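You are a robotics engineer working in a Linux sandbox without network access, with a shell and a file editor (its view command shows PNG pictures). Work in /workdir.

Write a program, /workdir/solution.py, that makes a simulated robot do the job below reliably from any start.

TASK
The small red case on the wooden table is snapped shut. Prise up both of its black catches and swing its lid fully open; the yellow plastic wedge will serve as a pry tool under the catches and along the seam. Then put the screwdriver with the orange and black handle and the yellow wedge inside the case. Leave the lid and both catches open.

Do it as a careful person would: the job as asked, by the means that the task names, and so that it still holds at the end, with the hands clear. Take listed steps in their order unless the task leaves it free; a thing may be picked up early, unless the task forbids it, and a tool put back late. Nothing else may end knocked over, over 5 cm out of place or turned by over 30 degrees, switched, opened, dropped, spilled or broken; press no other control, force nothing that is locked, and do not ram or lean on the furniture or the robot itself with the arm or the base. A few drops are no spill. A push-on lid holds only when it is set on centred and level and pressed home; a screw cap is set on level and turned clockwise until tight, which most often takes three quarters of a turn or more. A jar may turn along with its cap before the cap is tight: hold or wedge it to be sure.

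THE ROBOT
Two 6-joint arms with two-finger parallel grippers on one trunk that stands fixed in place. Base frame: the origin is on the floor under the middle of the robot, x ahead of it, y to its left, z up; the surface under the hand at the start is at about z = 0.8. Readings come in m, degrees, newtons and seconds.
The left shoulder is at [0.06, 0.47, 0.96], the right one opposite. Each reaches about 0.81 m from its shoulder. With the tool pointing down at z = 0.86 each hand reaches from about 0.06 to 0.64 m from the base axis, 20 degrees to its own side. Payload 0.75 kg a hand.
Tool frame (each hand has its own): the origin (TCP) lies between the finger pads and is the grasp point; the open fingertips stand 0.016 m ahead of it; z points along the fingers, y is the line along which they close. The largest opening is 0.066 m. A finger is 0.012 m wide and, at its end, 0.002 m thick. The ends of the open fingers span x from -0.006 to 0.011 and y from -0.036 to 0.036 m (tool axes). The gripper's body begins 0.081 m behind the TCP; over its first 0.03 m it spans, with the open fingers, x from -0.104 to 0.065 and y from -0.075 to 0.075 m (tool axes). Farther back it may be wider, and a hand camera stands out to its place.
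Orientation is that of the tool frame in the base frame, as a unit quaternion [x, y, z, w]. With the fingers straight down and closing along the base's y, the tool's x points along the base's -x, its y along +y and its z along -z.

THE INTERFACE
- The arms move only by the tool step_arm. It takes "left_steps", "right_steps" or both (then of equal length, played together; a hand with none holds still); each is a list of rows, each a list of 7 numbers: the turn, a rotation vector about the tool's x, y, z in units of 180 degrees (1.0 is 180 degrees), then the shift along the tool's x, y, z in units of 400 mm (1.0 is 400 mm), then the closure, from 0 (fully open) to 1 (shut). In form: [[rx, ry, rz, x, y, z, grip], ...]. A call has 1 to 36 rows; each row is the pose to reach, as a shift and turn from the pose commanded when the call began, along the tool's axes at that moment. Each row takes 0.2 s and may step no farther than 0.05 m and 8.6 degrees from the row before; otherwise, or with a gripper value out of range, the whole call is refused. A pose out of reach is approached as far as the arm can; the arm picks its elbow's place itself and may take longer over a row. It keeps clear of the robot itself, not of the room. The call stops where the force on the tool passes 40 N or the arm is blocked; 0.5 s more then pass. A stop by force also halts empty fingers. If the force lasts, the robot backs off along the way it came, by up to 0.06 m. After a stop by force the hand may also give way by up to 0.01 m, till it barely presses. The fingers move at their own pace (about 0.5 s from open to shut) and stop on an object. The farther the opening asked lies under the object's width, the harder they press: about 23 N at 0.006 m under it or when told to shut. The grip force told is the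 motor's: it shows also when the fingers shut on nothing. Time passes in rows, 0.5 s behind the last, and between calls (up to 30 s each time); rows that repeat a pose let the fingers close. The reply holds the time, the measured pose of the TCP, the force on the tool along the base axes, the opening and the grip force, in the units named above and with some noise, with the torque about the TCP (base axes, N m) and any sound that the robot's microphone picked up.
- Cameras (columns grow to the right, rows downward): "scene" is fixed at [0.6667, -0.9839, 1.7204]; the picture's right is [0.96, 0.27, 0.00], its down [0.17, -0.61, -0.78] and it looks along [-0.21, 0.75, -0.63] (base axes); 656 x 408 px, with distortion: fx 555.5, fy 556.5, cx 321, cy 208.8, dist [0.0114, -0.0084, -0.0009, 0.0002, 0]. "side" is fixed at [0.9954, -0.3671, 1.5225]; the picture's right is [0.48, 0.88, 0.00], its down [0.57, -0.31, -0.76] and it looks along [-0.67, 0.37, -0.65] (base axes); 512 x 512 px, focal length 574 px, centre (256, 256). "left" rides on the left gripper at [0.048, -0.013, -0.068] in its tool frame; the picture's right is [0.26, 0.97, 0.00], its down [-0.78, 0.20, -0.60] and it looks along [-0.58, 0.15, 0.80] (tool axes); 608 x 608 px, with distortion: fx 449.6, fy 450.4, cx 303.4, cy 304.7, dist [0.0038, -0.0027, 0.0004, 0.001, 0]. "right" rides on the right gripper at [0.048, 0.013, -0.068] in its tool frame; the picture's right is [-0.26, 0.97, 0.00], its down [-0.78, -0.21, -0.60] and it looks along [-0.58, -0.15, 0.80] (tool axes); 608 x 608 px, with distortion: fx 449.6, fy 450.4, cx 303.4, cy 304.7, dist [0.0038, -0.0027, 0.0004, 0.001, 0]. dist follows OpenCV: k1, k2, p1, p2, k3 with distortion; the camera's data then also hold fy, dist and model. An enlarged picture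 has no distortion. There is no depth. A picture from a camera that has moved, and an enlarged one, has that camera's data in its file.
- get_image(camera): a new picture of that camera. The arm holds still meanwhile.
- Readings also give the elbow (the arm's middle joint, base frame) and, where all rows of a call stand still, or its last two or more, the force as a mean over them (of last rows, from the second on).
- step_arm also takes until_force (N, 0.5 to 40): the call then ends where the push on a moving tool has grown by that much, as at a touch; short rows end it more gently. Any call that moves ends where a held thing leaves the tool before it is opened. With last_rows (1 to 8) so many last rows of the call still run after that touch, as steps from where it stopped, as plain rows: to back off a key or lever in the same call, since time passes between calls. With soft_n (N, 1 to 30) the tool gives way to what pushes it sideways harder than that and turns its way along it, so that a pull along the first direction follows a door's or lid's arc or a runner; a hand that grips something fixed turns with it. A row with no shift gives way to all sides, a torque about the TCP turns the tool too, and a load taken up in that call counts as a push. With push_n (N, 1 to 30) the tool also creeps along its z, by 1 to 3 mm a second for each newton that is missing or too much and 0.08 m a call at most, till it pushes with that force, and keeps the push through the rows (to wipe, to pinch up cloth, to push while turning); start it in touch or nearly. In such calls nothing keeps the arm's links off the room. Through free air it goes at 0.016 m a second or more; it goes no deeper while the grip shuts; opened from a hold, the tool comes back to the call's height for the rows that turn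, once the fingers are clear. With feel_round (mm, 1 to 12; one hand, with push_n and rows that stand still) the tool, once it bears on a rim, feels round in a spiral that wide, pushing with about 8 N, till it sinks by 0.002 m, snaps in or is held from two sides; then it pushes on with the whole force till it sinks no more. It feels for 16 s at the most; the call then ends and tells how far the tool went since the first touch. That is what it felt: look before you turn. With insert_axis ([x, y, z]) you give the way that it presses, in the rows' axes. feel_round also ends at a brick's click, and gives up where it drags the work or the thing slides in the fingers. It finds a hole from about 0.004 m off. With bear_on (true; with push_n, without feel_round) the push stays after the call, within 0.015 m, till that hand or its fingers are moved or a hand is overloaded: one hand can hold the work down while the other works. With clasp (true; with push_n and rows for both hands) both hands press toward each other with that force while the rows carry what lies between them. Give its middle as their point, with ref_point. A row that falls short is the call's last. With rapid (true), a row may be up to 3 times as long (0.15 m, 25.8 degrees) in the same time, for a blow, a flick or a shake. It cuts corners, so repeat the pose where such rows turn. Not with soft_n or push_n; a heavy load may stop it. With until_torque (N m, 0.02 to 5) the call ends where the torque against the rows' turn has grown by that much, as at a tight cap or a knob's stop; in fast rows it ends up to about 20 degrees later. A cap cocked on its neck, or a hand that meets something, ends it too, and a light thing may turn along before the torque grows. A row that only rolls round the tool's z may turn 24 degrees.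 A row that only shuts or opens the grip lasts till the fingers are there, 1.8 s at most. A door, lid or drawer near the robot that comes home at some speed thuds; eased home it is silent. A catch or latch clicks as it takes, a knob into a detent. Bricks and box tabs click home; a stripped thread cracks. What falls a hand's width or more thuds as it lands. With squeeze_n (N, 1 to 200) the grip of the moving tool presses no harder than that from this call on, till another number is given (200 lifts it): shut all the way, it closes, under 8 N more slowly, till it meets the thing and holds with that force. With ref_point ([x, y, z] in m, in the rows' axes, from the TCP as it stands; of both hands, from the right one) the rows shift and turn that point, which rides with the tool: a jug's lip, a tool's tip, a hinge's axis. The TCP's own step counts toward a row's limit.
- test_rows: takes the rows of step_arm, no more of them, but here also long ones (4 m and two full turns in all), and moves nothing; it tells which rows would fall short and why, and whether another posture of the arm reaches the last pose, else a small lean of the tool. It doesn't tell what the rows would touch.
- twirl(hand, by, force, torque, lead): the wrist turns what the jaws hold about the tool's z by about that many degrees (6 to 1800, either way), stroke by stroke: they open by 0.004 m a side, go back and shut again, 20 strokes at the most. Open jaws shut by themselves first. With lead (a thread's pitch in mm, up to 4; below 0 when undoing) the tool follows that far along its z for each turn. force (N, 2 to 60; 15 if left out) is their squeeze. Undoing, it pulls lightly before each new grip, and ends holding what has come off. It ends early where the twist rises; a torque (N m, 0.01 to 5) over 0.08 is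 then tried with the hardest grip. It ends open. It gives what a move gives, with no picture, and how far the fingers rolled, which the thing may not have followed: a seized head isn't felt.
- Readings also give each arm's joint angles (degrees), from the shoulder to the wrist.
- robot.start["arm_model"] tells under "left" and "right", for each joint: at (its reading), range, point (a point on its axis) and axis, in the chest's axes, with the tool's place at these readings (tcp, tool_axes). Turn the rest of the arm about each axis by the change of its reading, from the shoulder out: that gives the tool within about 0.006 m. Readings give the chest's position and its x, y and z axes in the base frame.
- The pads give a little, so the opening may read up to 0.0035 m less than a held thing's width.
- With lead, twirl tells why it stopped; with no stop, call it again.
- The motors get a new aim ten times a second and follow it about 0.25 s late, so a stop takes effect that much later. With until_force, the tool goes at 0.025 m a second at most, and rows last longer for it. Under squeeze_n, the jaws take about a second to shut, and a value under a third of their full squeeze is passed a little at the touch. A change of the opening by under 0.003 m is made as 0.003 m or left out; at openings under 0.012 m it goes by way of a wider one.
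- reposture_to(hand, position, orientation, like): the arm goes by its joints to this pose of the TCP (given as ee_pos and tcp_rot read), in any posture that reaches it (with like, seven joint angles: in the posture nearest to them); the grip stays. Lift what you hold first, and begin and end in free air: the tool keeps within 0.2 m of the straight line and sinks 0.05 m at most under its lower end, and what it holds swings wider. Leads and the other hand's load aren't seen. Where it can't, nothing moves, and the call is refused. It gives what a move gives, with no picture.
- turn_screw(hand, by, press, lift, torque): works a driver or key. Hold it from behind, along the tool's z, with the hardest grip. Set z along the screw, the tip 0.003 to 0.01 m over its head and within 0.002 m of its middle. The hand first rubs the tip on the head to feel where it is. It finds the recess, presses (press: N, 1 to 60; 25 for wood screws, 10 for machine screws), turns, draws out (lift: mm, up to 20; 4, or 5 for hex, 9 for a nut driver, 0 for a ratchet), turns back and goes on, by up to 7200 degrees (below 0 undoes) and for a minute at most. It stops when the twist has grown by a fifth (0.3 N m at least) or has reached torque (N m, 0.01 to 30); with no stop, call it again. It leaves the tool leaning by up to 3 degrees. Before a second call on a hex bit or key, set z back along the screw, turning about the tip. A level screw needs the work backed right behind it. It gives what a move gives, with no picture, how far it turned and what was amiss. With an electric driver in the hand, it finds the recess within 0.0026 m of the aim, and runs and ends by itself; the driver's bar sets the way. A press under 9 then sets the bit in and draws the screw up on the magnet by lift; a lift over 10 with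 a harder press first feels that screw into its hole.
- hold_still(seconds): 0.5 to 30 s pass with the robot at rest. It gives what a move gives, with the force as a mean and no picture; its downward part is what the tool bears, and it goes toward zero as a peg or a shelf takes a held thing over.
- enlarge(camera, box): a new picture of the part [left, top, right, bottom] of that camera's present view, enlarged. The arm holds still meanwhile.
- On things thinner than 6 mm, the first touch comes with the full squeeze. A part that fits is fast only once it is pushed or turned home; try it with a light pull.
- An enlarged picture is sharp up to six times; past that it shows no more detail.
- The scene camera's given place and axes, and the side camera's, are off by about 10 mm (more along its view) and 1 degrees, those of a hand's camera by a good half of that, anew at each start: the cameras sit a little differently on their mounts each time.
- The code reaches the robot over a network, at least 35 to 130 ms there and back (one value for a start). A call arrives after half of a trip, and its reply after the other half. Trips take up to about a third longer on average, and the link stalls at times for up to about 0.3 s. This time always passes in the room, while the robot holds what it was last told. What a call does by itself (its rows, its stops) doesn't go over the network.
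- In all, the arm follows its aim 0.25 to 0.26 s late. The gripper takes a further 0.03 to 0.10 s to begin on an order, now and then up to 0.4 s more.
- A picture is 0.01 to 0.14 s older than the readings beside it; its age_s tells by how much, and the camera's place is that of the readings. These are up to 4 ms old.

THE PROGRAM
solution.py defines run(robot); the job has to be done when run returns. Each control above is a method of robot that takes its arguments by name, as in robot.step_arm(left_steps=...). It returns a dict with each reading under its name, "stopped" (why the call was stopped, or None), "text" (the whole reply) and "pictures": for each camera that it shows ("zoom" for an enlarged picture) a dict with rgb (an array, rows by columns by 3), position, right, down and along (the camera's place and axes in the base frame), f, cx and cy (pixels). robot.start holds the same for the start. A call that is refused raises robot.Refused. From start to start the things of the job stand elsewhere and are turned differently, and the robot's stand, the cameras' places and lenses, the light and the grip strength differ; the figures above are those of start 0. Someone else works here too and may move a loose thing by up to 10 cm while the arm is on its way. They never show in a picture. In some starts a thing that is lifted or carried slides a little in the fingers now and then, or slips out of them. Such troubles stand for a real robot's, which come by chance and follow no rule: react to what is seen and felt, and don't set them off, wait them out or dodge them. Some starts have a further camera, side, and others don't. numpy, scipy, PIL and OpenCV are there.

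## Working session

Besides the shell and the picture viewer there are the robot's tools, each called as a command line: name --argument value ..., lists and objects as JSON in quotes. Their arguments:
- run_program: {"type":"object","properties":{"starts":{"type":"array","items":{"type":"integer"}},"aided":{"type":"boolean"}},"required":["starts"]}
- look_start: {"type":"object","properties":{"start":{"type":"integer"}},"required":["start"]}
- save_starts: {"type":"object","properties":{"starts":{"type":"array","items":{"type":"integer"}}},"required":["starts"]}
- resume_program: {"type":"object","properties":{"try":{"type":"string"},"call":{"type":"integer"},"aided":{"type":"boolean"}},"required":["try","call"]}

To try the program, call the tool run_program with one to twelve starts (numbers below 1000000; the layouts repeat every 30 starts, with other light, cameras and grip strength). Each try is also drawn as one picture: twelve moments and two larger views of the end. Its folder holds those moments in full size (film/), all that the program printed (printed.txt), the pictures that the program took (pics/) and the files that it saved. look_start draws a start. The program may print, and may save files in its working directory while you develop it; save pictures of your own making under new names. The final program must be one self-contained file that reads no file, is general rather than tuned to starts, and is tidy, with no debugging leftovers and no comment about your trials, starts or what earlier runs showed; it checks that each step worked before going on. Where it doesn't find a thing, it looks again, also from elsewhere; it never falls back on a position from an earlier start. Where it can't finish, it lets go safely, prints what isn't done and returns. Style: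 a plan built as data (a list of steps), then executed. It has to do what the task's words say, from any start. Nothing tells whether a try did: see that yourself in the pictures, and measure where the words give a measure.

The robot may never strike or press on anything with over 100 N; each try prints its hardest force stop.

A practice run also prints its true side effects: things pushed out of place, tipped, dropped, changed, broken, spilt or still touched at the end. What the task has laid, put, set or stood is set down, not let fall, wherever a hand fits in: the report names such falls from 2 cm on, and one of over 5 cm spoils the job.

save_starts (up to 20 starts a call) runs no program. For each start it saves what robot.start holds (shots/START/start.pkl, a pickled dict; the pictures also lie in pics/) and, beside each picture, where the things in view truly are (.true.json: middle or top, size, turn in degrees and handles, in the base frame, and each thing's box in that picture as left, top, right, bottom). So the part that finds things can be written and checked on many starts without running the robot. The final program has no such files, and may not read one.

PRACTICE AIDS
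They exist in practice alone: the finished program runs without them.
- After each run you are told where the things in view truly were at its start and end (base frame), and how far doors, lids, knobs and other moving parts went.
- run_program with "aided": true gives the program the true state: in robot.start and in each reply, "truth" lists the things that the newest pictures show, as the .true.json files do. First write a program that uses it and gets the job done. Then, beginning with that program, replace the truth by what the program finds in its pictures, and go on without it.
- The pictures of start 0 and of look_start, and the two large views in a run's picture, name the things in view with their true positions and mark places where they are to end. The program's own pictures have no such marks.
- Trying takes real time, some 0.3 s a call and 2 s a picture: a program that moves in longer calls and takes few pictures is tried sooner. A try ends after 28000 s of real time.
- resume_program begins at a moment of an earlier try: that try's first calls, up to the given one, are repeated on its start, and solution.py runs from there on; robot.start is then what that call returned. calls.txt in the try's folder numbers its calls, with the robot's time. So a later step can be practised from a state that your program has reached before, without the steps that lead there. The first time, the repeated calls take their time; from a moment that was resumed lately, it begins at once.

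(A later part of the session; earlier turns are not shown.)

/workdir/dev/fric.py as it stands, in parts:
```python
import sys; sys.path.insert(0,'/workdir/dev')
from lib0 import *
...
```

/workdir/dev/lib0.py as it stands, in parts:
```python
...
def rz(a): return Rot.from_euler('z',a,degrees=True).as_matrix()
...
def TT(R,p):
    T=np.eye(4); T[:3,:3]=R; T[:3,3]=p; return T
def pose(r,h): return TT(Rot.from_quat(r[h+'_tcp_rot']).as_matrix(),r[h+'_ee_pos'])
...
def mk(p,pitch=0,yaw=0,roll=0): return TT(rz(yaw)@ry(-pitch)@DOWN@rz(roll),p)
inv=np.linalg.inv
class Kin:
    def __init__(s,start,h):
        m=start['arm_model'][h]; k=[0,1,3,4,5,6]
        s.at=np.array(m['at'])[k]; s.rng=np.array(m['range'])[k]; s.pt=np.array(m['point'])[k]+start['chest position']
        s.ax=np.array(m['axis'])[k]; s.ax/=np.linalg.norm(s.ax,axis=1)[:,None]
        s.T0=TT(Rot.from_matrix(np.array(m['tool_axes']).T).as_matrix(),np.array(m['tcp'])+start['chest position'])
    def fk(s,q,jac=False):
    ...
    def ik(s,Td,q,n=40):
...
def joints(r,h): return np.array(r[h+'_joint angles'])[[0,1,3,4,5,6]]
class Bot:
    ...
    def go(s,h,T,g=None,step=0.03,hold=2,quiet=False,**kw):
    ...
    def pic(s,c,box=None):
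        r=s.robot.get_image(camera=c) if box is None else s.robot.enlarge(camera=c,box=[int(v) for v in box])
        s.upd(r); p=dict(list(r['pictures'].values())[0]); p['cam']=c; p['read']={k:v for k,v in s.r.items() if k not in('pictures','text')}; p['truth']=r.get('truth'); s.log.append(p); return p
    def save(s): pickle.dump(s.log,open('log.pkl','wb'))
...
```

```bash
cd /workdir
cat > dev/vis0.py <<'E'
import sys; sys.path.insert(0,'/workdir/dev')
from lib0 import *
import cv2
PAR=dict(bx=.095,by=.13,bz=.042,lx=.095,ly=.13,lz=.066,lr=.005,px=.076,py0=.045,py1=.115,pz=.069,
  hx=.011,hxo=0.,hy=.039,hz=.069,lipx=.107,lipy=.04,lip0=.051,lip1=.057,c0=.104,c1=.098,cw=.018,cz0=.022,hook=.086,hk0=.069,hk1=.073,
  sx=.046,sy=.139,sz0=.024,sz1=.034,ty=.05,tz0=.01,tz1=.032,cr=.001,sr=.002,hr=.0007)
RED,GREY,NONE=0,1,2
def boxes(P):
    g=lambda *a:a
    B=[g([-P['bx'],-P['by'],0.],[P['bx'],P['by'],P['bz']],.0015,RED,0),
       g([-P['lx'],-P['ly'],.043],[P['lx'],P['ly'],P['lz']],P['lr'],RED,1),
       g([P['hxo']-P['hx'],-P['hy'],P['lz']],[P['hxo']+P['hx'],P['hy'],P['hz']],P['hr'],GREY,1),
       g([-P['lipx'],-P['lipy'],P['lip0']],[-P['lx']+.002,P['lipy'],P['lip1']],.0015,RED,1),
       g([-P['bx']-.0004,-P['ty'],P['tz0']],[-P['bx'],P['ty'],P['tz1']],0.,GREY,0)]
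    for s,part in((1,2),(-1,3)):
        ys=lambda a,b:sorted([s*a,s*b])
        y=ys(P['py0'],P['py1']); B.append(g([-P['px'],y[0],P['lz']],[P['px'],y[1],P['pz']],.0005,RED,1))
        y=ys(P['by'],P['sy']); B.append(g([-P['sx'],y[0],P['sz0']],[P['sx'],y[1],P['sz1']],P['sr'],GREY,0))
        y=ys(.0775-P['cw'],.0775+P['cw'])
        B.append(g([-P['c0'],y[0],P['cz0']],[-P['c1'],y[1],P['hk1']],P['cr'],GREY,part))
        B.append(g([-P['c0'],y[0],P['hk0']],[-P['hook'],y[1],P['hk1']],P['cr'],GREY,part))
    return [(np.array(a),np.array(b),r,c,p) for a,b,r,c,p in B]
class View:
    def __init__(s,p):
        s.K=np.array([[p['f'],0,p['cx']],[0,p.get('fy',p['f']),p['cy']],[0,0,1.]])
        rgb=p['rgb']
        if 'dist' in p: rgb=cv2.undistort(rgb,s.K,np.array(p['dist'],float))
        s.rgb=rgb; s.T=TT(Rot.from_matrix(np.array([p['right'],p['down'],p['along']]).T).as_matrix(),p['position'])
        f=cv2.GaussianBlur(rgb.astype(np.float32),(0,0),0.8); S=f.sum(2)+30
        a=(f[...,0]-f[...,1])/S; b=(f[...,1]-f[...,2])/S
        s.feat=np.stack([a-b,a,a+b]); s.ok=np.ones(a.shape,np.uint8); s.cache={}
    def px(s,X): return X[...,:2]/X[...,2:]*[s.K[0,0],s.K[1,1]]+s.K[:2,2]
    def rays(s,u): return np.c_[(u-s.K[:2,2])/[s.K[0,0],s.K[1,1]],np.ones(len(u))]
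    def grads(s,sig):
        if sig not in s.cache:
            G=[cv2.GaussianBlur(f,(0,0),sig) for f in s.feat]
            s.cache[sig]=np.array([np.dstack([cv2.Sobel(g,cv2.CV_32F,1,0),cv2.Sobel(g,cv2.CV_32F,0,1)]) for g in G])*(sig*2.5/8)
        return s.cache[sig]
def cast(B,o,d):
    best=np.full(len(d),np.inf); idx=np.full(len(d),-1)
    with np.errstate(divide='ignore',invalid='ignore'):
        for i,(lo,hi,r,c,p) in enumerate(B):
            t0=(lo+.15*r-o)/d; t1=(hi-.15*r-o)/d
            a=np.minimum(t0,t1).max(1); b=np.maximum(t0,t1).min(1)
            m=(a<b)&(a>0)&(a<best); best[m]=a[m]; idx[m]=i
    return idx,best
def edge_pts(B,o,spec):
    lo=np.array([b[0] for b in B]);hi=np.array([b[1] for b in B]);r=np.array([b[2] for b in B])
    bi=spec[:,0].astype(int); ax=spec[:,1].astype(int); fr=spec[:,2:5]
    X=(lo+r[:,None])[bi]*(1-fr)+(hi-r[:,None])[bi]*fr
    n=np.cross(np.eye(3)[ax],X-o); n/=np.linalg.norm(n,axis=1)[:,None]
    n*=np.sign(((X-(lo+hi)[bi]/2)*n).sum(1))[:,None]
    return X+n*r[bi,None],n
def outline(B,T,V,step=.004):
    o=inv(T)[:3,3]; spec=[]
    for i,(lo,hi,r,c,p) in enumerate(B):
        for ax in range(3):
            j,k=(ax+1)%3,(ax+2)%3; L=hi[ax]-lo[ax]-2*r
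            if L<.003: continue
            n=max(1,int(L/(step*(1 if c==GREY else 2))))
            for a in(0,1):
                for b in(0,1):
                    fa=o[j]>hi[j]-r if a else o[j]<lo[j]+r; fb=o[k]>hi[k]-r if b else o[k]<lo[k]+r
                    if fa==fb: continue
                    f=np.zeros((n,3)); f[:,ax]=(np.arange(n)+.5)/n; f[:,j]=a; f[:,k]=b
                    spec.append(np.c_[np.full(n,i),np.full(n,ax),f])
    spec=np.vstack(spec); X,n=edge_pts(B,o,spec); bi=spec[:,0].astype(int)
    r=np.array([b[2] for b in B])[bi,None]; cls=np.array([b[3] for b in B]+[NONE])
    ii,_=cast(B,o,X-n*(.0006+.1*r)-o); io,to=cast(B,o,X+n*(.0008+.35*r)-o); io2,_=cast(B,o,X+n*(.002+.35*r)-o)
    ok=(ii==bi)&(cls[io]!=cls[bi])&(cls[io2]==cls[io])&(to>0.97)
    Xc=X@T[:3,:3].T+T[:3,3]; ok&=Xc[:,2]>.02
    u=V.px(Xc); e=V.px((X+.001*np.eye(3)[spec[:,1].astype(int)])@T[:3,:3].T+T[:3,3])-u
    m=np.c_[-e[:,1],e[:,0]]; m/=np.linalg.norm(m,axis=1)[:,None]+1e-9
    m*=np.sign(((V.px((X+.001*n)@T[:3,:3].T+T[:3,3])-u)*m).sum(1))[:,None]
    ci,co=cls[bi],cls[io]
    ft=np.where((ci==RED)&(co==NONE),0,np.where(co==NONE,2,1)); sg=np.where(ci==RED,-1.,1.)
    return dict(spec=spec[ok],X=X[ok],u=u[ok],m=m[ok],ft=ft[ok],sg=sg[ok])
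def look(V,E,U,sig):
    G=V.grads(sig); h,w=V.ok.shape
    x=np.rint(U[...,0]).astype(int); y=np.rint(U[...,1]).astype(int); ins=(x>2)&(x<w-3)&(y>2)&(y<h-3)
    x=np.clip(x,0,w-1); y=np.clip(y,0,h-1); ins&=V.ok[y,x]>0
    return (G[E['ft'][:,None],y,x]*(E['m']*E['sg'][:,None])[:,None]).sum(2)*ins,ins
def match(V,E,rng,sig):
    s=np.arange(-rng,rng+1.); g,ins=look(V,E,E['u'][:,None]+E['m'][:,None]*s[None,:,None],sig)
    gw=g*(1-.4*(s/rng)**2); k=gw.argmax(1); i=np.arange(len(k)); pk=g[i,k]
    w=np.maximum(g-.6*pk[:,None],0)*(np.abs(s[None]-s[k][:,None])<=2*sig+1)
    off=(w*s).sum(1)/(w.sum(1)+1e-9); seen=ins[:,rng]
    return off,np.clip((pk-.015)/.05,0,1)*seen*(k>0)*(k<2*rng),seen
def fit(V,B,T,st=.02,sr=.08,coarse=90):
    T0=T.copy()
    if coarse:
        E=outline(B,T,V); s=np.arange(-coarse,coarse+1,4.); D=np.stack(np.meshgrid(s,s),-1).reshape(-1,2); best=(-1e9,)
        c=np.array(V.ok.shape[::-1])/2
        for a in(-4,0,4):
          for z in(.95,1,1.05):
            R=rz(a)[:2,:2]*z; g,ins=look(V,E,((E['u']-c)@R.T+c)[:,None]+D[None],4.)
            sc=np.clip(g,-.03,.08).sum(0); k=sc.argmax()
            if sc[k]>best[0]: best=(sc[k],(E['u']-c)@R.T+c+D[k])
        U=best[1]; w=((U>0)&(U<c*2)).all(1)*1.
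        for it in range(3):
            Xc=E['X']@T[:3,:3].T+T[:3,3]; r=U-V.px(Xc)
            T=step(V,T,T0,np.r_[Xc,Xc],np.repeat(np.eye(2),len(r),0),r.T.ravel(),np.r_[w,w]/400,st,sr)
    for rng,sig in((18,3.),(14,3.),(9,2.),(6,2.),(4,1.),(4,1.),(3,1.)):
        E=outline(B,T,V); off,w,seen=match(V,E,rng,sig); U=E['u']+E['m']*off[:,None]
        for it in range(3):
            Xc=E['X']@T[:3,:3].T+T[:3,3]; r=((U-V.px(Xc))*E['m']).sum(1)
            T=step(V,T,T0,Xc,E['m'],r,w/(1+(r/(rng/4))**2)/8,st,sr)
    E.update(U=U,w=w,r=r,seen=seen)
    return T,E
def step(V,T,T0,Xc,m,r,w,st,sr):
    f=np.array([V.K[0,0],V.K[1,1]]); a=m*f/Xc[:,2:]; a=np.c_[a,-(a*Xc[:,:2]).sum(1)/Xc[:,2]]
    J=np.c_[np.cross(Xc,a),a]; D=T@inv(T0); e=np.r_[Rot.from_matrix(D[:3,:3]).as_rotvec(),D[:3,3]]
    L=np.diag([sr**-2]*3+[st**-2]*3)
    x=np.linalg.solve((J.T*w)@J+L,(J.T*w)@r-L@e)
    return TT(Rot.from_rotvec(x[:3]).as_matrix(),x[3:])@T
def draw(V,E):
    im=V.rgb[:,:,::-1].copy(); im[V.ok==0]//=2
    for u,w,r in zip(E['u'],E['w'],E['r']):
        cv2.circle(im,tuple(int(v*16) for v in np.clip(u,-999,2000)),20,(0,255,0) if w>.3 and abs(r)<1.5 else (255,0,0),-1,cv2.LINE_AA,4)
    return im
def fingermask(V,h):
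    P=[np.array([[150,275],[180,315],[135,608],[0,608],[0,405]]),np.array([[452,200],[608,225],[608,570],[450,250]])]
    for p in P:
        if h=='left': p=np.c_[607-p[:,0],p[:,1]]
        cv2.fillPoly(V.ok,[p],0); cv2.polylines(V.ok,[p],True,0,70)
E
cat > dev/t1.py <<'E'
from vis0 import *
import glob
B=boxes(PAR); out=[]; ims=[]
for d in sorted(glob.glob('runs/009*')+glob.glob('runs/003*')):
    for i,p in enumerate(pickle.load(open(d+'/log.pkl','rb'))):
        tr=[t for t in p['truth'] if t['name']=='bit case lid']
        if not tr or p['f']>3000 and i==3: continue
        c=np.array(tr[0]['centre']); c[2]=.8
        V=View(p); hand=p['cam'] in('left','right')
        if hand: fingermask(V,p['cam'])
        elif i in(1,2,3): continue
        T0=inv(V.T)@TT(np.eye(3),c); t=time.time()
        T,E=fit(V,B,T0,*((.02,.08) if hand else (.02,.02)))
        good=(E['w']>.3)&(abs(E['r'])<1.5)
        out.append(dict(d=d,i=i,T=T,T0=T0,c=c,q=good.sum()/E['seen'].sum(),n=good.sum()))
        if d.endswith('9_start1') and i%3==0 or not hand and i==4: ims.append(cv2.resize(draw(V,E),(608,608)))
print(np.round([o['q'] for o in out],2),time.time()-t)
pickle.dump(out,open('dev/fits.pkl','wb'))
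ims=ims[:2]+ims[3:10]; cv2.imwrite('dev/a.png',np.vstack([np.hstack(ims[i:i+3]) for i in(0,3,6)]))
E
python3 dev/t1.py
```

```text
[0.53 0.53 0.57 0.48 0.62 0.66 0.67 0.61 0.58 0.64 0.63 0.61 0.68 0.53 0.58 0.59 0.58 0.66 0.69 0.6  0.56 0.58 0.6  0.58 0.54 0.6  0.48 0.62 0.58 0.6  0.53
 0.58 0.68 0.57 0.76 0.74 0.71 0.72 0.72 0.76 0.68 0.52 0.48 0.65 0.59 0.57 0.54 0.56 0.63 0.69 0.65 0.87 0.6  0.46 0.63 0.61 0.56 0.63 0.65 0.53 0.59 0.7
 0.43 0.65 0.61 0.54 0.58 0.74 0.68 0.58 0.59 0.59 0.59 0.46 0.62 0.61 0.56 0.52 0.71 0.66 0.59 0.56 0.66 0.71 0.61 0.66 0.63 0.63 0.66 0.56] 0.3824472427368164
```

View /workdir/dev/a.png

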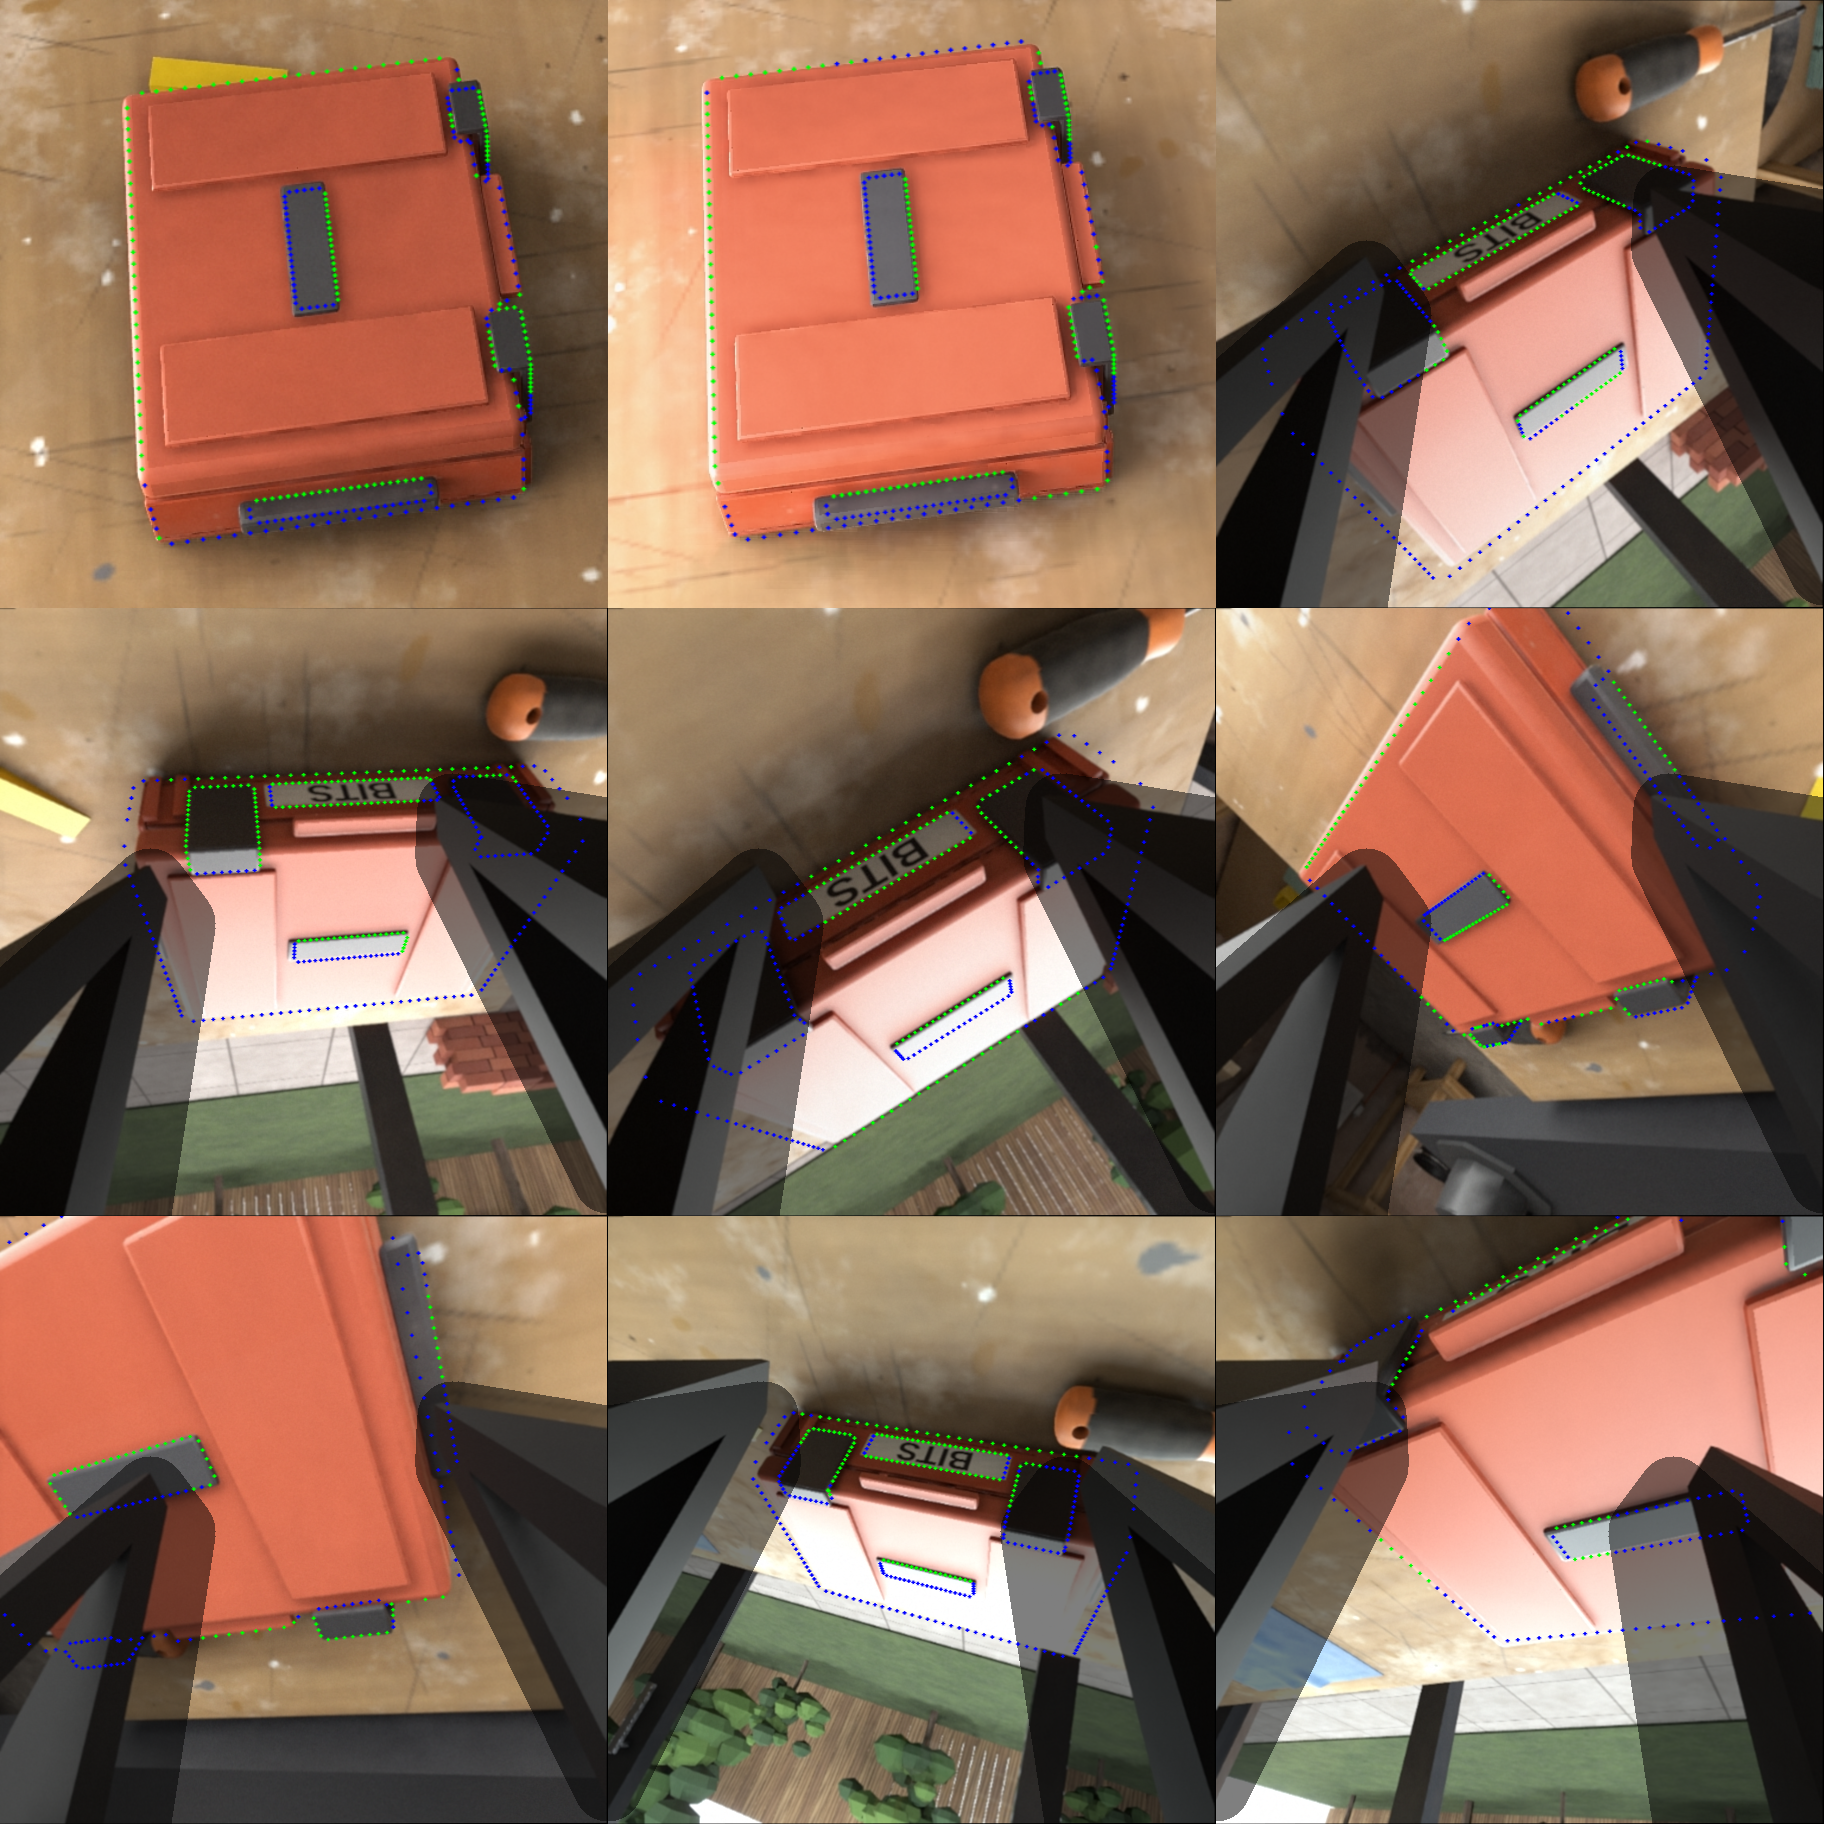

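```bash
cd /workdir; cat > dev/t2.py <<'E'
from vis0 import *
import glob, json
F=pickle.load(open('dev/fits.pkl','rb')); logs={d:pickle.load(open(d+'/log.pkl','rb')) for d in {f['d'] for f in F}}
P=dict(PAR); P.update(hx=.0125,hy=.042,sx=.049,sz0=.019,lipx=.106,by=.128,ly=.128,ty=.052)
free=[k for k in P if k not in('bz','px','py0','py1','cr','hr','sr')]
P0=dict(P)
for it in range(5):
    H=np.zeros((len(free),)*2); g=np.zeros(len(free)); B=boxes(P); qs=[]
    Bs=[boxes({**P,k:P[k]+1e-4}) for k in free]
    for f in F:
        p=logs[f['d']][f['i']]; V=View(p)
        if p['cam'] in('left','right'): fingermask(V,p['cam'])
        T,E=fit(V,B,f['T'],.02,.05,coarse=0); f['T']=T; o=inv(T)[:3,3]
        qs.append(((E['w']>.3)&(abs(E['r'])<1.5)).sum()/(E['w']>.3).sum()); f['q']=qs[-1]
        if it<3: off,w,seen=match(V,E,8,1.5); E['U']=E['u']+E['m']*off[:,None]; E['w']=w
        def res(B):
            X,_=edge_pts(B,o,E['spec']); Xc=X@T[:3,:3].T+T[:3,3]; return ((E['U']-V.px(Xc))*E['m']).sum(1),Xc
        r,Xc=res(B); Jp=np.array([(r-res(b)[0])/1e-4 for b in Bs]).T
        a=E['m']*V.K[0,0]/Xc[:,2:]; a=np.c_[a,-(a*Xc[:,:2]).sum(1)/Xc[:,2]]; J=np.c_[np.cross(Xc,a),a]
        w=E['w']/(1+(r/(3 if it<3 else 1.2))**2); A=np.linalg.inv((J.T*w)@J+np.eye(6)*10); C=(Jp.T*w)@J
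        H+=(Jp.T*w)@Jp-C@A@C.T; g+=(Jp.T*w)@r-C@A@((J.T*w)@r)
    lam=1/.0005**2; dx=np.linalg.solve(H+lam*np.eye(len(free)),g)
    for k,d in zip(free,dx): P[k]+=d
    print(np.mean(qs).round(3),np.abs(dx).max())
print({k:round(v*1000,1) for k,v in P.items()}); print(dict(zip(free,np.round(np.sqrt(np.diag(np.linalg.inv(H+np.eye(len(free))*1e4)))*1000,2).tolist())))
json.dump(P,open('dev/par.json','w')); pickle.dump(F,open('dev/fits2.pkl','wb'))
for f in F:
    p=logs[f['d']][f['i']]
    if p['cam'] not in('left','right') or f['i']%2: continue
    h=p['cam']; V=View(p); M=pose(p['read'],h); Tc=TT(np.eye(3),f['c'])@inv(f['T']); Tt=Tc@inv(V.T)@M
    D=inv(M)@Tt
    print(f['d'][-6:],h[0],'q%.2f'%f['q'],joints(p['read'],h).round(0),'dp',((Tt[:3,3]-M[:3,3])*1000).round(0),'rot',np.degrees(Rot.from_matrix(Tt[:3,:3]@M[:3,:3].T).as_rotvec()).round(1))
E
python3 dev/t2.py | sed 's/np.float64//g'
```

```text
0.751 0.002554686086889463
0.933 0.0009702960829042811
0.943 0.00039424875624450813
0.945 0.0003472961072654522
0.948 0.00029230222420299144
{'bx': (93.6), 'by': (124.8), 'bz': 42.0, 'lx': (93.9), 'ly': (125.1), 'lz': (67.7), 'lr': (8.4), 'px': 76.0, 'py0': 45.0, 'py1': 115.0, 'pz': (69.3), 'hx': (11.8), 'hxo': (1.5), 'hy': (42.1), 'hz': (69.1), 'lipx': (105.6), 'lipy': (39.7), 'lip0': (53.8), 'lip1': (60.4), 'c0': (101.5), 'c1': (96.6), 'cw': (17.9), 'cz0': (19.5), 'hook': (84.4), 'hk0': (71.8), 'hk1': (74.8), 'sx': (49.4), 'sy': (138.4), 'sz0': (20.4), 'sz1': (32.9), 'ty': (52.8), 'tz0': (9.5), 'tz1': (31.6), 'cr': 1.0, 'sr': 2.0, 'hr': 0.7}
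{'bx': 0.07, 'by': 0.07, 'lx': 0.07, 'ly': 0.07, 'lz': 0.1, 'lr': 0.17, 'pz': 0.18, 'hx': 0.02, 'hxo': 0.05, 'hy': 0.04, 'hz': 0.11, 'lipx': 0.08, 'lipy': 0.07, 'lip0': 0.23, 'lip1': 0.14, 'c0': 0.07, 'c1': 0.09, 'cw': 0.02, 'cz0': 0.11, 'hook': 0.07, 'hk0': 0.12, 'hk1': 0.11, 'sx': 0.1, 'sy': 0.07, 'sz0': 0.16, 'sz1': 0.13, 'ty': 0.04, 'tz0': 0.06, 'tz1': 0.07}
start1 r q0.99 [ 55.  10. 102.  18.  42.  42.] dp [-0. -3.  9.] rot [ 2.1  1.5 -1.8]
start1 r q0.98 [ 65.  -0. 116. -12.  38.  38.] dp [-5. -6.  3.] rot [ 1.2  2.4 -1.9]
start1 r q0.97 [ 76.  30.  59. -15.  77.  87.] dp [-6. -1.  1.] rot [0.3 3.2 0.2]
start1 r q0.99 [ 69.  18.  98. -18.  36.  82.] dp [-2. -7.  5.] rot [ 0.8  2.9 -1.8]
start1 r q0.94 [  29.   35.   56.   21.   73. -143.] dp [  6. -10.  22.] rot [ 3.7 -0.6  0.9]
start1 r q0.95 [  38.   39.   51.    8.   79. -140.] dp [ 5. -5. 10.] rot [3.2 2.6 0.9]
start1 r q0.94 [  41.   34.   62.   -1.   73. -134.] dp [ 3. -6.  8.] rot [3.3 2.9 0.1]
start1 l q0.97 [ 74.  20.  79. -17.  56. 115.] dp [11.  1. -0.] rot [ 1.3 -1.5 -1.8]
start1 l q0.88 [ 69.  23.  86. -19.  59.  84.] dp [18.  3.  2.] rot [-0.8  1.4 -3.7]
start1 l q0.94 [57. 34. 64. -1. 69. 18.] dp [ 5. -6. -1.] rot [-0.2 -2.2 -2.5]
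start1 l q0.95 [60. 51. 34.  2. 91. 68.] dp [10. -2. -3.] rot [ 0.5 -1.3 -2.2]
start1 l q0.97 [  46.   34.   68.   -1.   52. -113.] dp [-6. -2. -3.] rot [ 0.9 -0.8 -2.5]
start1 l q1.00 [  49.   24.   83.    2.   46. -143.] dp [-5.  3. -5.] rot [ 0.8 -0.5 -2.6]
start1 l q0.98 [  49.   31.   64.   -0.   66. -112.] dp [-6. -1. -3.] rot [ 0.6 -0.7 -2.6]
start2 r q0.98 [50. 14. 91.  9. 55. 19.] dp [-3.  7. -1.] rot [ 2.4  0.2 -3.5]
start2 r q0.93 [ 41.  16.  87.   9.  65. -17.] dp [-3.  5. -2.] rot [ 2.  -0.  -3.5]
start2 r q1.00 [54. 13. 88. -0. 61. 20.] dp [-4.  6. -2.] rot [ 2.7 -0.  -3.1]
start2 r q0.84 [55. 41. 52.  9. 68.  9.] dp [-4.  5. -0.] rot [ 2.6  0.8 -3.3]
start2 r q0.91 [  42.   52.   28.    6.   91. -106.] dp [-3.  0. -2.] rot [ 1.3  0.3 -3.2]
start2 r q0.93 [ 43.  39.  58.  -2.  68. -88.] dp [-2.  2. -2.] rot [ 2.1  0.4 -3.1]
start2 r q1.00 [  46.   39.   55.   -3.   56. -141.] dp [ 1.  1. -0.] rot [ 2.3  0.7 -3. ]
start2 l q0.99 [ 60.  10. 100. -14.  53.  42.] dp [-0.  1. -2.] rot [ 1.   0.1 -1.2]
start2 l q0.99 [ 55.   9.  99. -10.  44.  88.] dp [ 1. -1. -1.] rot [ 1.1 -0.3 -1.2]
start2 l q0.89 [50. 30. 71. -6. 72. 75.] dp [-1. -2. -1.] rot [ 1.4  0.1 -1.4]
start2 l q0.97 [52. 23. 76. -2. 63. 97.] dp [ 1. -2. -1.] rot [ 1.3 -0.  -1.4]
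start2 l q0.93 [ 39.  34.  62.   1.  82. -93.] dp [ 1.  5. -0.] rot [-0.5  0.8 -2. ]
start2 l q0.94 [  45.   19.   62.  -19.   77. -129.] dp [ 2.  5. -1.] rot [ 0.8  0.9 -1.7]
start2 l q0.93 [  35.   28.   69.   -0.   77. -109.] dp [1. 4. 0.] rot [-0.3  0.9 -2. ]
start3 r q0.75 [ 70.  21.  86. -19.  59.  72.] dp [-7.  6. -2.] rot [-3.1 -3.4 -2.1]
start3 r q0.87 [54. 28. 70. -0. 76. 55.] dp [ 11.   1. -10.] rot [0.3 0.9 0.7]
start3 r q0.91 [51. 15. 97.  1. 44. 90.] dp [ 13.  -2. -10.] rot [-0.5  0.1 -0.2]
start3 r q0.99 [49. 33. 47.  8. 90. 97.] dp [  8.  -3. -11.] rot [0.1 0.3 1.1]
start3 r q0.99 [  34.   34.   47.    9.   86. -151.] dp [ -5.  -2. -11.] rot [0.8 1.  0.9]
start3 r q0.92 [  41.   32.   46.   -7.   88. -134.] dp [ -3.  -1. -12.] rot [0.1 1.2 1.1]
start3 r q0.93 [  38.   18.   82.   -6.   58. -124.] dp [ -2.   2. -11.] rot [-0.2  0.8  0.9]
start3 l q1.00 [ 72.  33.  58. -16.  81.  60.] dp [ 4.  9. -5.] rot [1.4 1.2 2. ]
start3 l q0.94 [61. 19. 73. 12. 68. 40.] dp [ 2.  7. -6.] rot [1.5 1.7 1.1]
start3 l q0.94 [52. 49. 37. -1. 92.  7.] dp [ 4.  9. -3.] rot [1.2 0.9 1.3]
start3 l q0.97 [73. 29. 55. -4. 92. 56.] dp [ 3. 10. -5.] rot [1.5 0.9 1.4]
start3 l q0.91 [  44.   49.   31.    2.   89. -122.] dp [ 7. -2. -2.] rot [-0.1  0.7  1.1]
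start3 l q0.96 [  41.   22.   84.    6.   45. -116.] dp [ 8. -1. -1.] rot [-0.4  1.1  1.2]
start3 l q0.98 [  36.   28.   58.   13.   64. -152.] dp [ 4. -5.  2.] rot [-0.5  0.9  0.8]
```

```bash
cd /workdir; cat > dev/t3.py <<'E'
from vis0 import *
from scipy.optimize import least_squares
F=pickle.load(open('dev/fits2.pkl','rb')); logs={d:pickle.load(open(d+'/log.pkl','rb')) for d in {f['d'] for f in F}}
ex=lambda x: TT(Rot.from_rotvec(x[:3]).as_matrix(),x[3:])
for d in sorted(logs):
  if '009' not in d: continue
  st=pickle.load(open(d+'/moves.pkl','rb'))['start']
  for h in('right','left'):
    K=Kin(st,h); obs=[]
    for f in F:
        if f['d']!=d: continue
        p=logs[d][f['i']]
        if p['cam']!=h or f['q']<.9: continue
        M=pose(p['read'],h); q,_=K.ik(M,joints(p['read'],h)); Tc=View(p).T
        obs.append((q,M,inv(M)@Tc,f['T'],f['c']))
    def res(x,pri=True):
        R=[]
        for q,M,C,T,c in obs:
            Tt=K.fk(q+x[:6])@inv(K.fk(q))@M@C@ex(np.r_[np.radians(x[6:9]),x[9:12]/1000])
            Tcase=Tt@T; a=np.array([-.05,0,.065,1])
            R.append(np.r_[((Tcase@a)[:3]-c-a[:3]-[-.0017,0,0])*1000,np.degrees(Rot.from_matrix(Tcase[:3,:3]).as_rotvec())*2])
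        R=np.array(R)
        return np.r_[R.ravel(),x[:6]/2,x[6:9]/.7,x[9:12]/4] if pri else R/[1,1,1,2,2,2]
    x=least_squares(res,np.zeros(12),loss='soft_l1').x; R=res(x,False)
    print(d[-6:],h,len(obs),'off',x[:6].round(1),'mount',x[6:].round(1),'rms',R.std(0).round(1),'before',np.sqrt((res(x*0,False)**2).mean(0)).round(1))
    if d.endswith('1'): print(np.c_[R.round(1),[o[0].round() for o in obs]])
E
python3 dev/t3.py
```

```text
start1 right 13 off [-1.7 -0.4  0.7  4.6 -0.2 -2.1] mount [-0.4  0.1 -0.2  1.3  0.5 -9.1] rms [1.1 0.8 1.6 0.2 0.5 0.2] before [ 8.1  4.7 13.7  2.3  2.6  1. ]
[[  -0.4   -0.5    0.5    0.1    0.5    0.2   55.    10.   102.    18.    42.    42. ]
 [   0.1    0.1    0.5    0.1    0.4    0.1   61.    24.    80.    -4.    67.    48. ]
 [  -0.5   -0.7   -0.1    0.     0.2    0.2   65.    -0.   116.   -12.    38.    38. ]
 [  -0.3   -0.3    0.5   -0.3    0.6   -0.1   67.    14.    87.   -14.    67.    53. ]
 [   0.7    0.6    1.     0.1    0.6    0.3   76.    30.    59.   -15.    77.    87. ]
 [   0.6    0.1    0.5    0.1    0.1    0.2   70.    30.    71.   -19.    66.    64. ]
 [   0.8   -0.2   -0.1   -0.1   -0.2   -0.    69.    18.    98.   -18.    36.    82. ]
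 [   0.3   -0.1   -0.2   -0.3    0.3    0.2   46.    21.    81.     8.    47.  -154. ]
 [  -3.3    2.5   -5.5    0.4    2.1   -0.5   29.    35.    56.    21.    73.  -143. ]
 [  -0.5    0.9   -1.6    0.2    0.7   -0.3   34.    19.    85.     9.    51.  -121. ]
 [   1.1    0.1    0.2    0.4    0.    -0.3   38.    39.    51.     8.    79.  -140. ]
 [   1.3    0.9    0.2    0.     0.4    0.2   52.    44.    49.     3.    71.  -159. ]
 [   0.5   -0.    -0.    -0.1    0.1    0.1   41.    34.    62.    -1.    73.  -134. ]]
start1 left 12 off [ 0.1 -0.4  0.3 -0.3 -0.1 -2.2] mount [-0.4 -0.2  0.1 -3.7  3.2  7.6] rms [0.5 0.3 0.6 0.2 0.4 0.1] before [9.7 6.  4.7 0.8 1.2 2.4]
[[  -0.2    0.1    0.6   -0.3    0.    -0.3   74.    20.    79.   -17.    56.   115. ]
 [  -1.2    0.4    0.6    0.1   -0.1    0.3   77.     3.   107.   -18.    48.    72. ]
 [  -0.2   -0.     0.2   -0.4   -0.3   -0.1   61.    22.    87.     9.    50.    25. ]
 [   1.    -0.1    0.8    0.3    1.     0.    57.    34.    64.    -1.    69.    18. ]
 [  -0.2    0.3    0.9   -0.4    0.3   -0.2   60.    51.    34.     2.    91.    68. ]
 [   0.3   -0.3   -0.5   -0.5    0.9   -0.    49.    32.    55.    -2.    63.  -149. ]
 [   0.3   -0.2   -0.9   -0.1    0.1    0.    46.    34.    68.    -1.    52.  -113. ]
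 [   0.1    0.3   -0.3   -0.1    0.1   -0.    48.    28.    73.   -14.    60.   -86. ]
 [  -0.1   -0.     0.     0.    -0.3    0.1   49.    24.    83.     2.    46.  -143. ]
 [   0.1    0.1   -0.1    0.1    0.2   -0.    43.    11.    88.   -10.    57.   -94. ]
 [  -0.2   -0.5   -0.6   -0.1    0.2    0.    49.    31.    64.    -0.    66.  -112. ]
 [   0.2    0.2   -0.5    0.     0.1    0.    46.    32.    68.    -6.    59.   -94. ]]
start2 right 13 off [ 0.3 -0.6  0.9  0.3 -1.4  3.5] mount [-0.5  0.3  0.4  3.5 -4.2  1.5] rms [0.9 0.8 0.5 0.2 0.2 0.1] before [2.9 5.8 2.6 2.1 0.6 3.3]
start2 left 13 off [-0.4  0.1 -0.4  0.7  0.9 -2.1] mount [-0.4 -0.1  0.2 -1.2 -3.2 -0.6] rms [0.2 0.2 0.3 0.2 0.3 0.1] before [4.2 4.5 1.6 0.8 0.6 1.7]
start3 right 11 off [-0.6  0.  -0.1  1.2  0.4 -1.3] mount [-0.4  0.3 -0.   2.6 -1.3 12.7] rms [0.3 0.3 0.5 0.2 0.2 0.2] before [ 7.8  3.9 10.2  0.4  1.   0.8]
start3 left 12 off [-0.5  0.2 -0.3  0.6  1.1  0.6] mount [ 0.2  0.8  0.2  4.6 -2.8  2.1] rms [0.5 0.5 0.6 0.2 0.2 0.1] before [ 4.2 10.9  6.7  1.1  1.1  1.3]
```

```bash
cd /workdir
cat > solution.py <<'E'
import sys; sys.path.insert(0,'/workdir/dev')
from lib0 import *
def run(robot):
    b=Bot(robot); out=open('out.txt','w'); sys.stdout=out; h='right'; K=b.kin[h]; D=[]
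    def rec(tag):
        r=b.r; M=pose(r,h); q,_=K.ik(M,joints(r,h)); qc,_=K.ik(b.cmd[h],q)
        D.append(dict(tag=tag,q=q,qc=qc,M=M,F=r.get(h+'_mean force',r[h+'_wrist_force']),m=r[h+'_moment']))
    c=np.array(b.truth['bit case']['centre'])
    b.go('left',mk([0.3,0.42,1.12]),quiet=True)
    T=mk([0.40,-0.22,0.95],20,20); b.go(h,T); q0,_=K.ik(T,joints(b.r,h)); rec('base')
    for j in range(6):
        for d in (0.5,1.5,2.5,2,1.5,1,0.5,0,-.5,-1,-2,-1.5,-1,-.5,0):
            q=q0.copy(); q[j]+=d*(1 if j in(1,2) else .6); b.go(h,K.fk(q),quiet=True,hold=4); rec(f'j{j}')
    T=mk([c[0]+0.02,c[1]-0.05,0.93],0,0); b.go(h,T)
    for g in (0,.2,.4,.6,.7,.85,1):
        b.go(h,T,g=g,hold=4); b.pic(h)
    T=mk([c[0],c[1]-0.22,0.9],35,20); b.go(h,T)
    for z in (.83,.815,.805,.795,.785,.775,.765,.755,.765,.785,.805,.83):
        T[2,3]=z; b.go(h,T,step=.005,hold=3); rec('press')
    pickle.dump(dict(D=D,start=robot.start),open('moves.pkl','wb')); b.save(); out.flush()
E
```

```text
(no output)
```

run_program --starts '[1]' --aided true

```text
start 1: the program ran to its end; ended at 192 s after 120 calls; force stops 5, the hardest at 47 N; side effects: none; picture: runs/010_start1/film.png
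truly, at the start (base frame, m): bit case left catch middle [0.37, 0.074, 0.852], turned to -0.0 degrees (shut 0.0, open 80.0); bit case right catch middle [0.37, -0.081, 0.852], turned to -0.0 degrees (shut 0.0, open 80.0); bit case lid middle [0.47, -0.004, 0.856], turned to -0.0 degrees (shut 0.0, open 105.0); cross screwdriver middle [0.333, 0.174, 0.815], turned 86.0 degrees; tile wedge middle [0.38, -0.203, 0.807], turned -136.0 degrees; bit case middle [0.47, -0.004, 0.821], turned -90.0 degrees
truly, at the end (base frame, m): bit case left catch middle [0.37, 0.074, 0.852], turned to -0.0 degrees (shut 0.0, open 80.0); bit case right catch middle [0.37, -0.081, 0.852], turned to -0.0 degrees (shut 0.0, open 80.0); bit case lid middle [0.47, -0.004, 0.856], turned to -0.0 degrees (shut 0.0, open 105.0); cross screwdriver middle [0.333, 0.174, 0.815], turned 86.0 degrees; tile wedge middle [0.38, -0.203, 0.807], turned -136.0 degrees; bit case middle [0.47, -0.004, 0.821], turned -90.0 degrees; cotton rag middle [0.59, -0.499, 0.801], its own corners [[0.473, -0.384, 0.801], [0.471, -0.617, 0.801], [0.709, -0.615, 0.801], [0.707, -0.381, 0.801]], 99% lying open; hammer middle [0.33, -0.454, 0.816], turned -90.0 degrees
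truly, parts that move: bit case left catch turns from 0 (shut) to 80 (open) degrees: -0 at the start, -0 to -0 on the way, -0 at the end; bit case right catch turns from 0 (shut) to 80 (open) degrees: -0 at the start, -0 to -0 on the way, -0 at the end; bit case lid turns from 0 (shut) to 105 (open) degrees: -0 at the start, -0 to -0 on the way, -0 at the end
```

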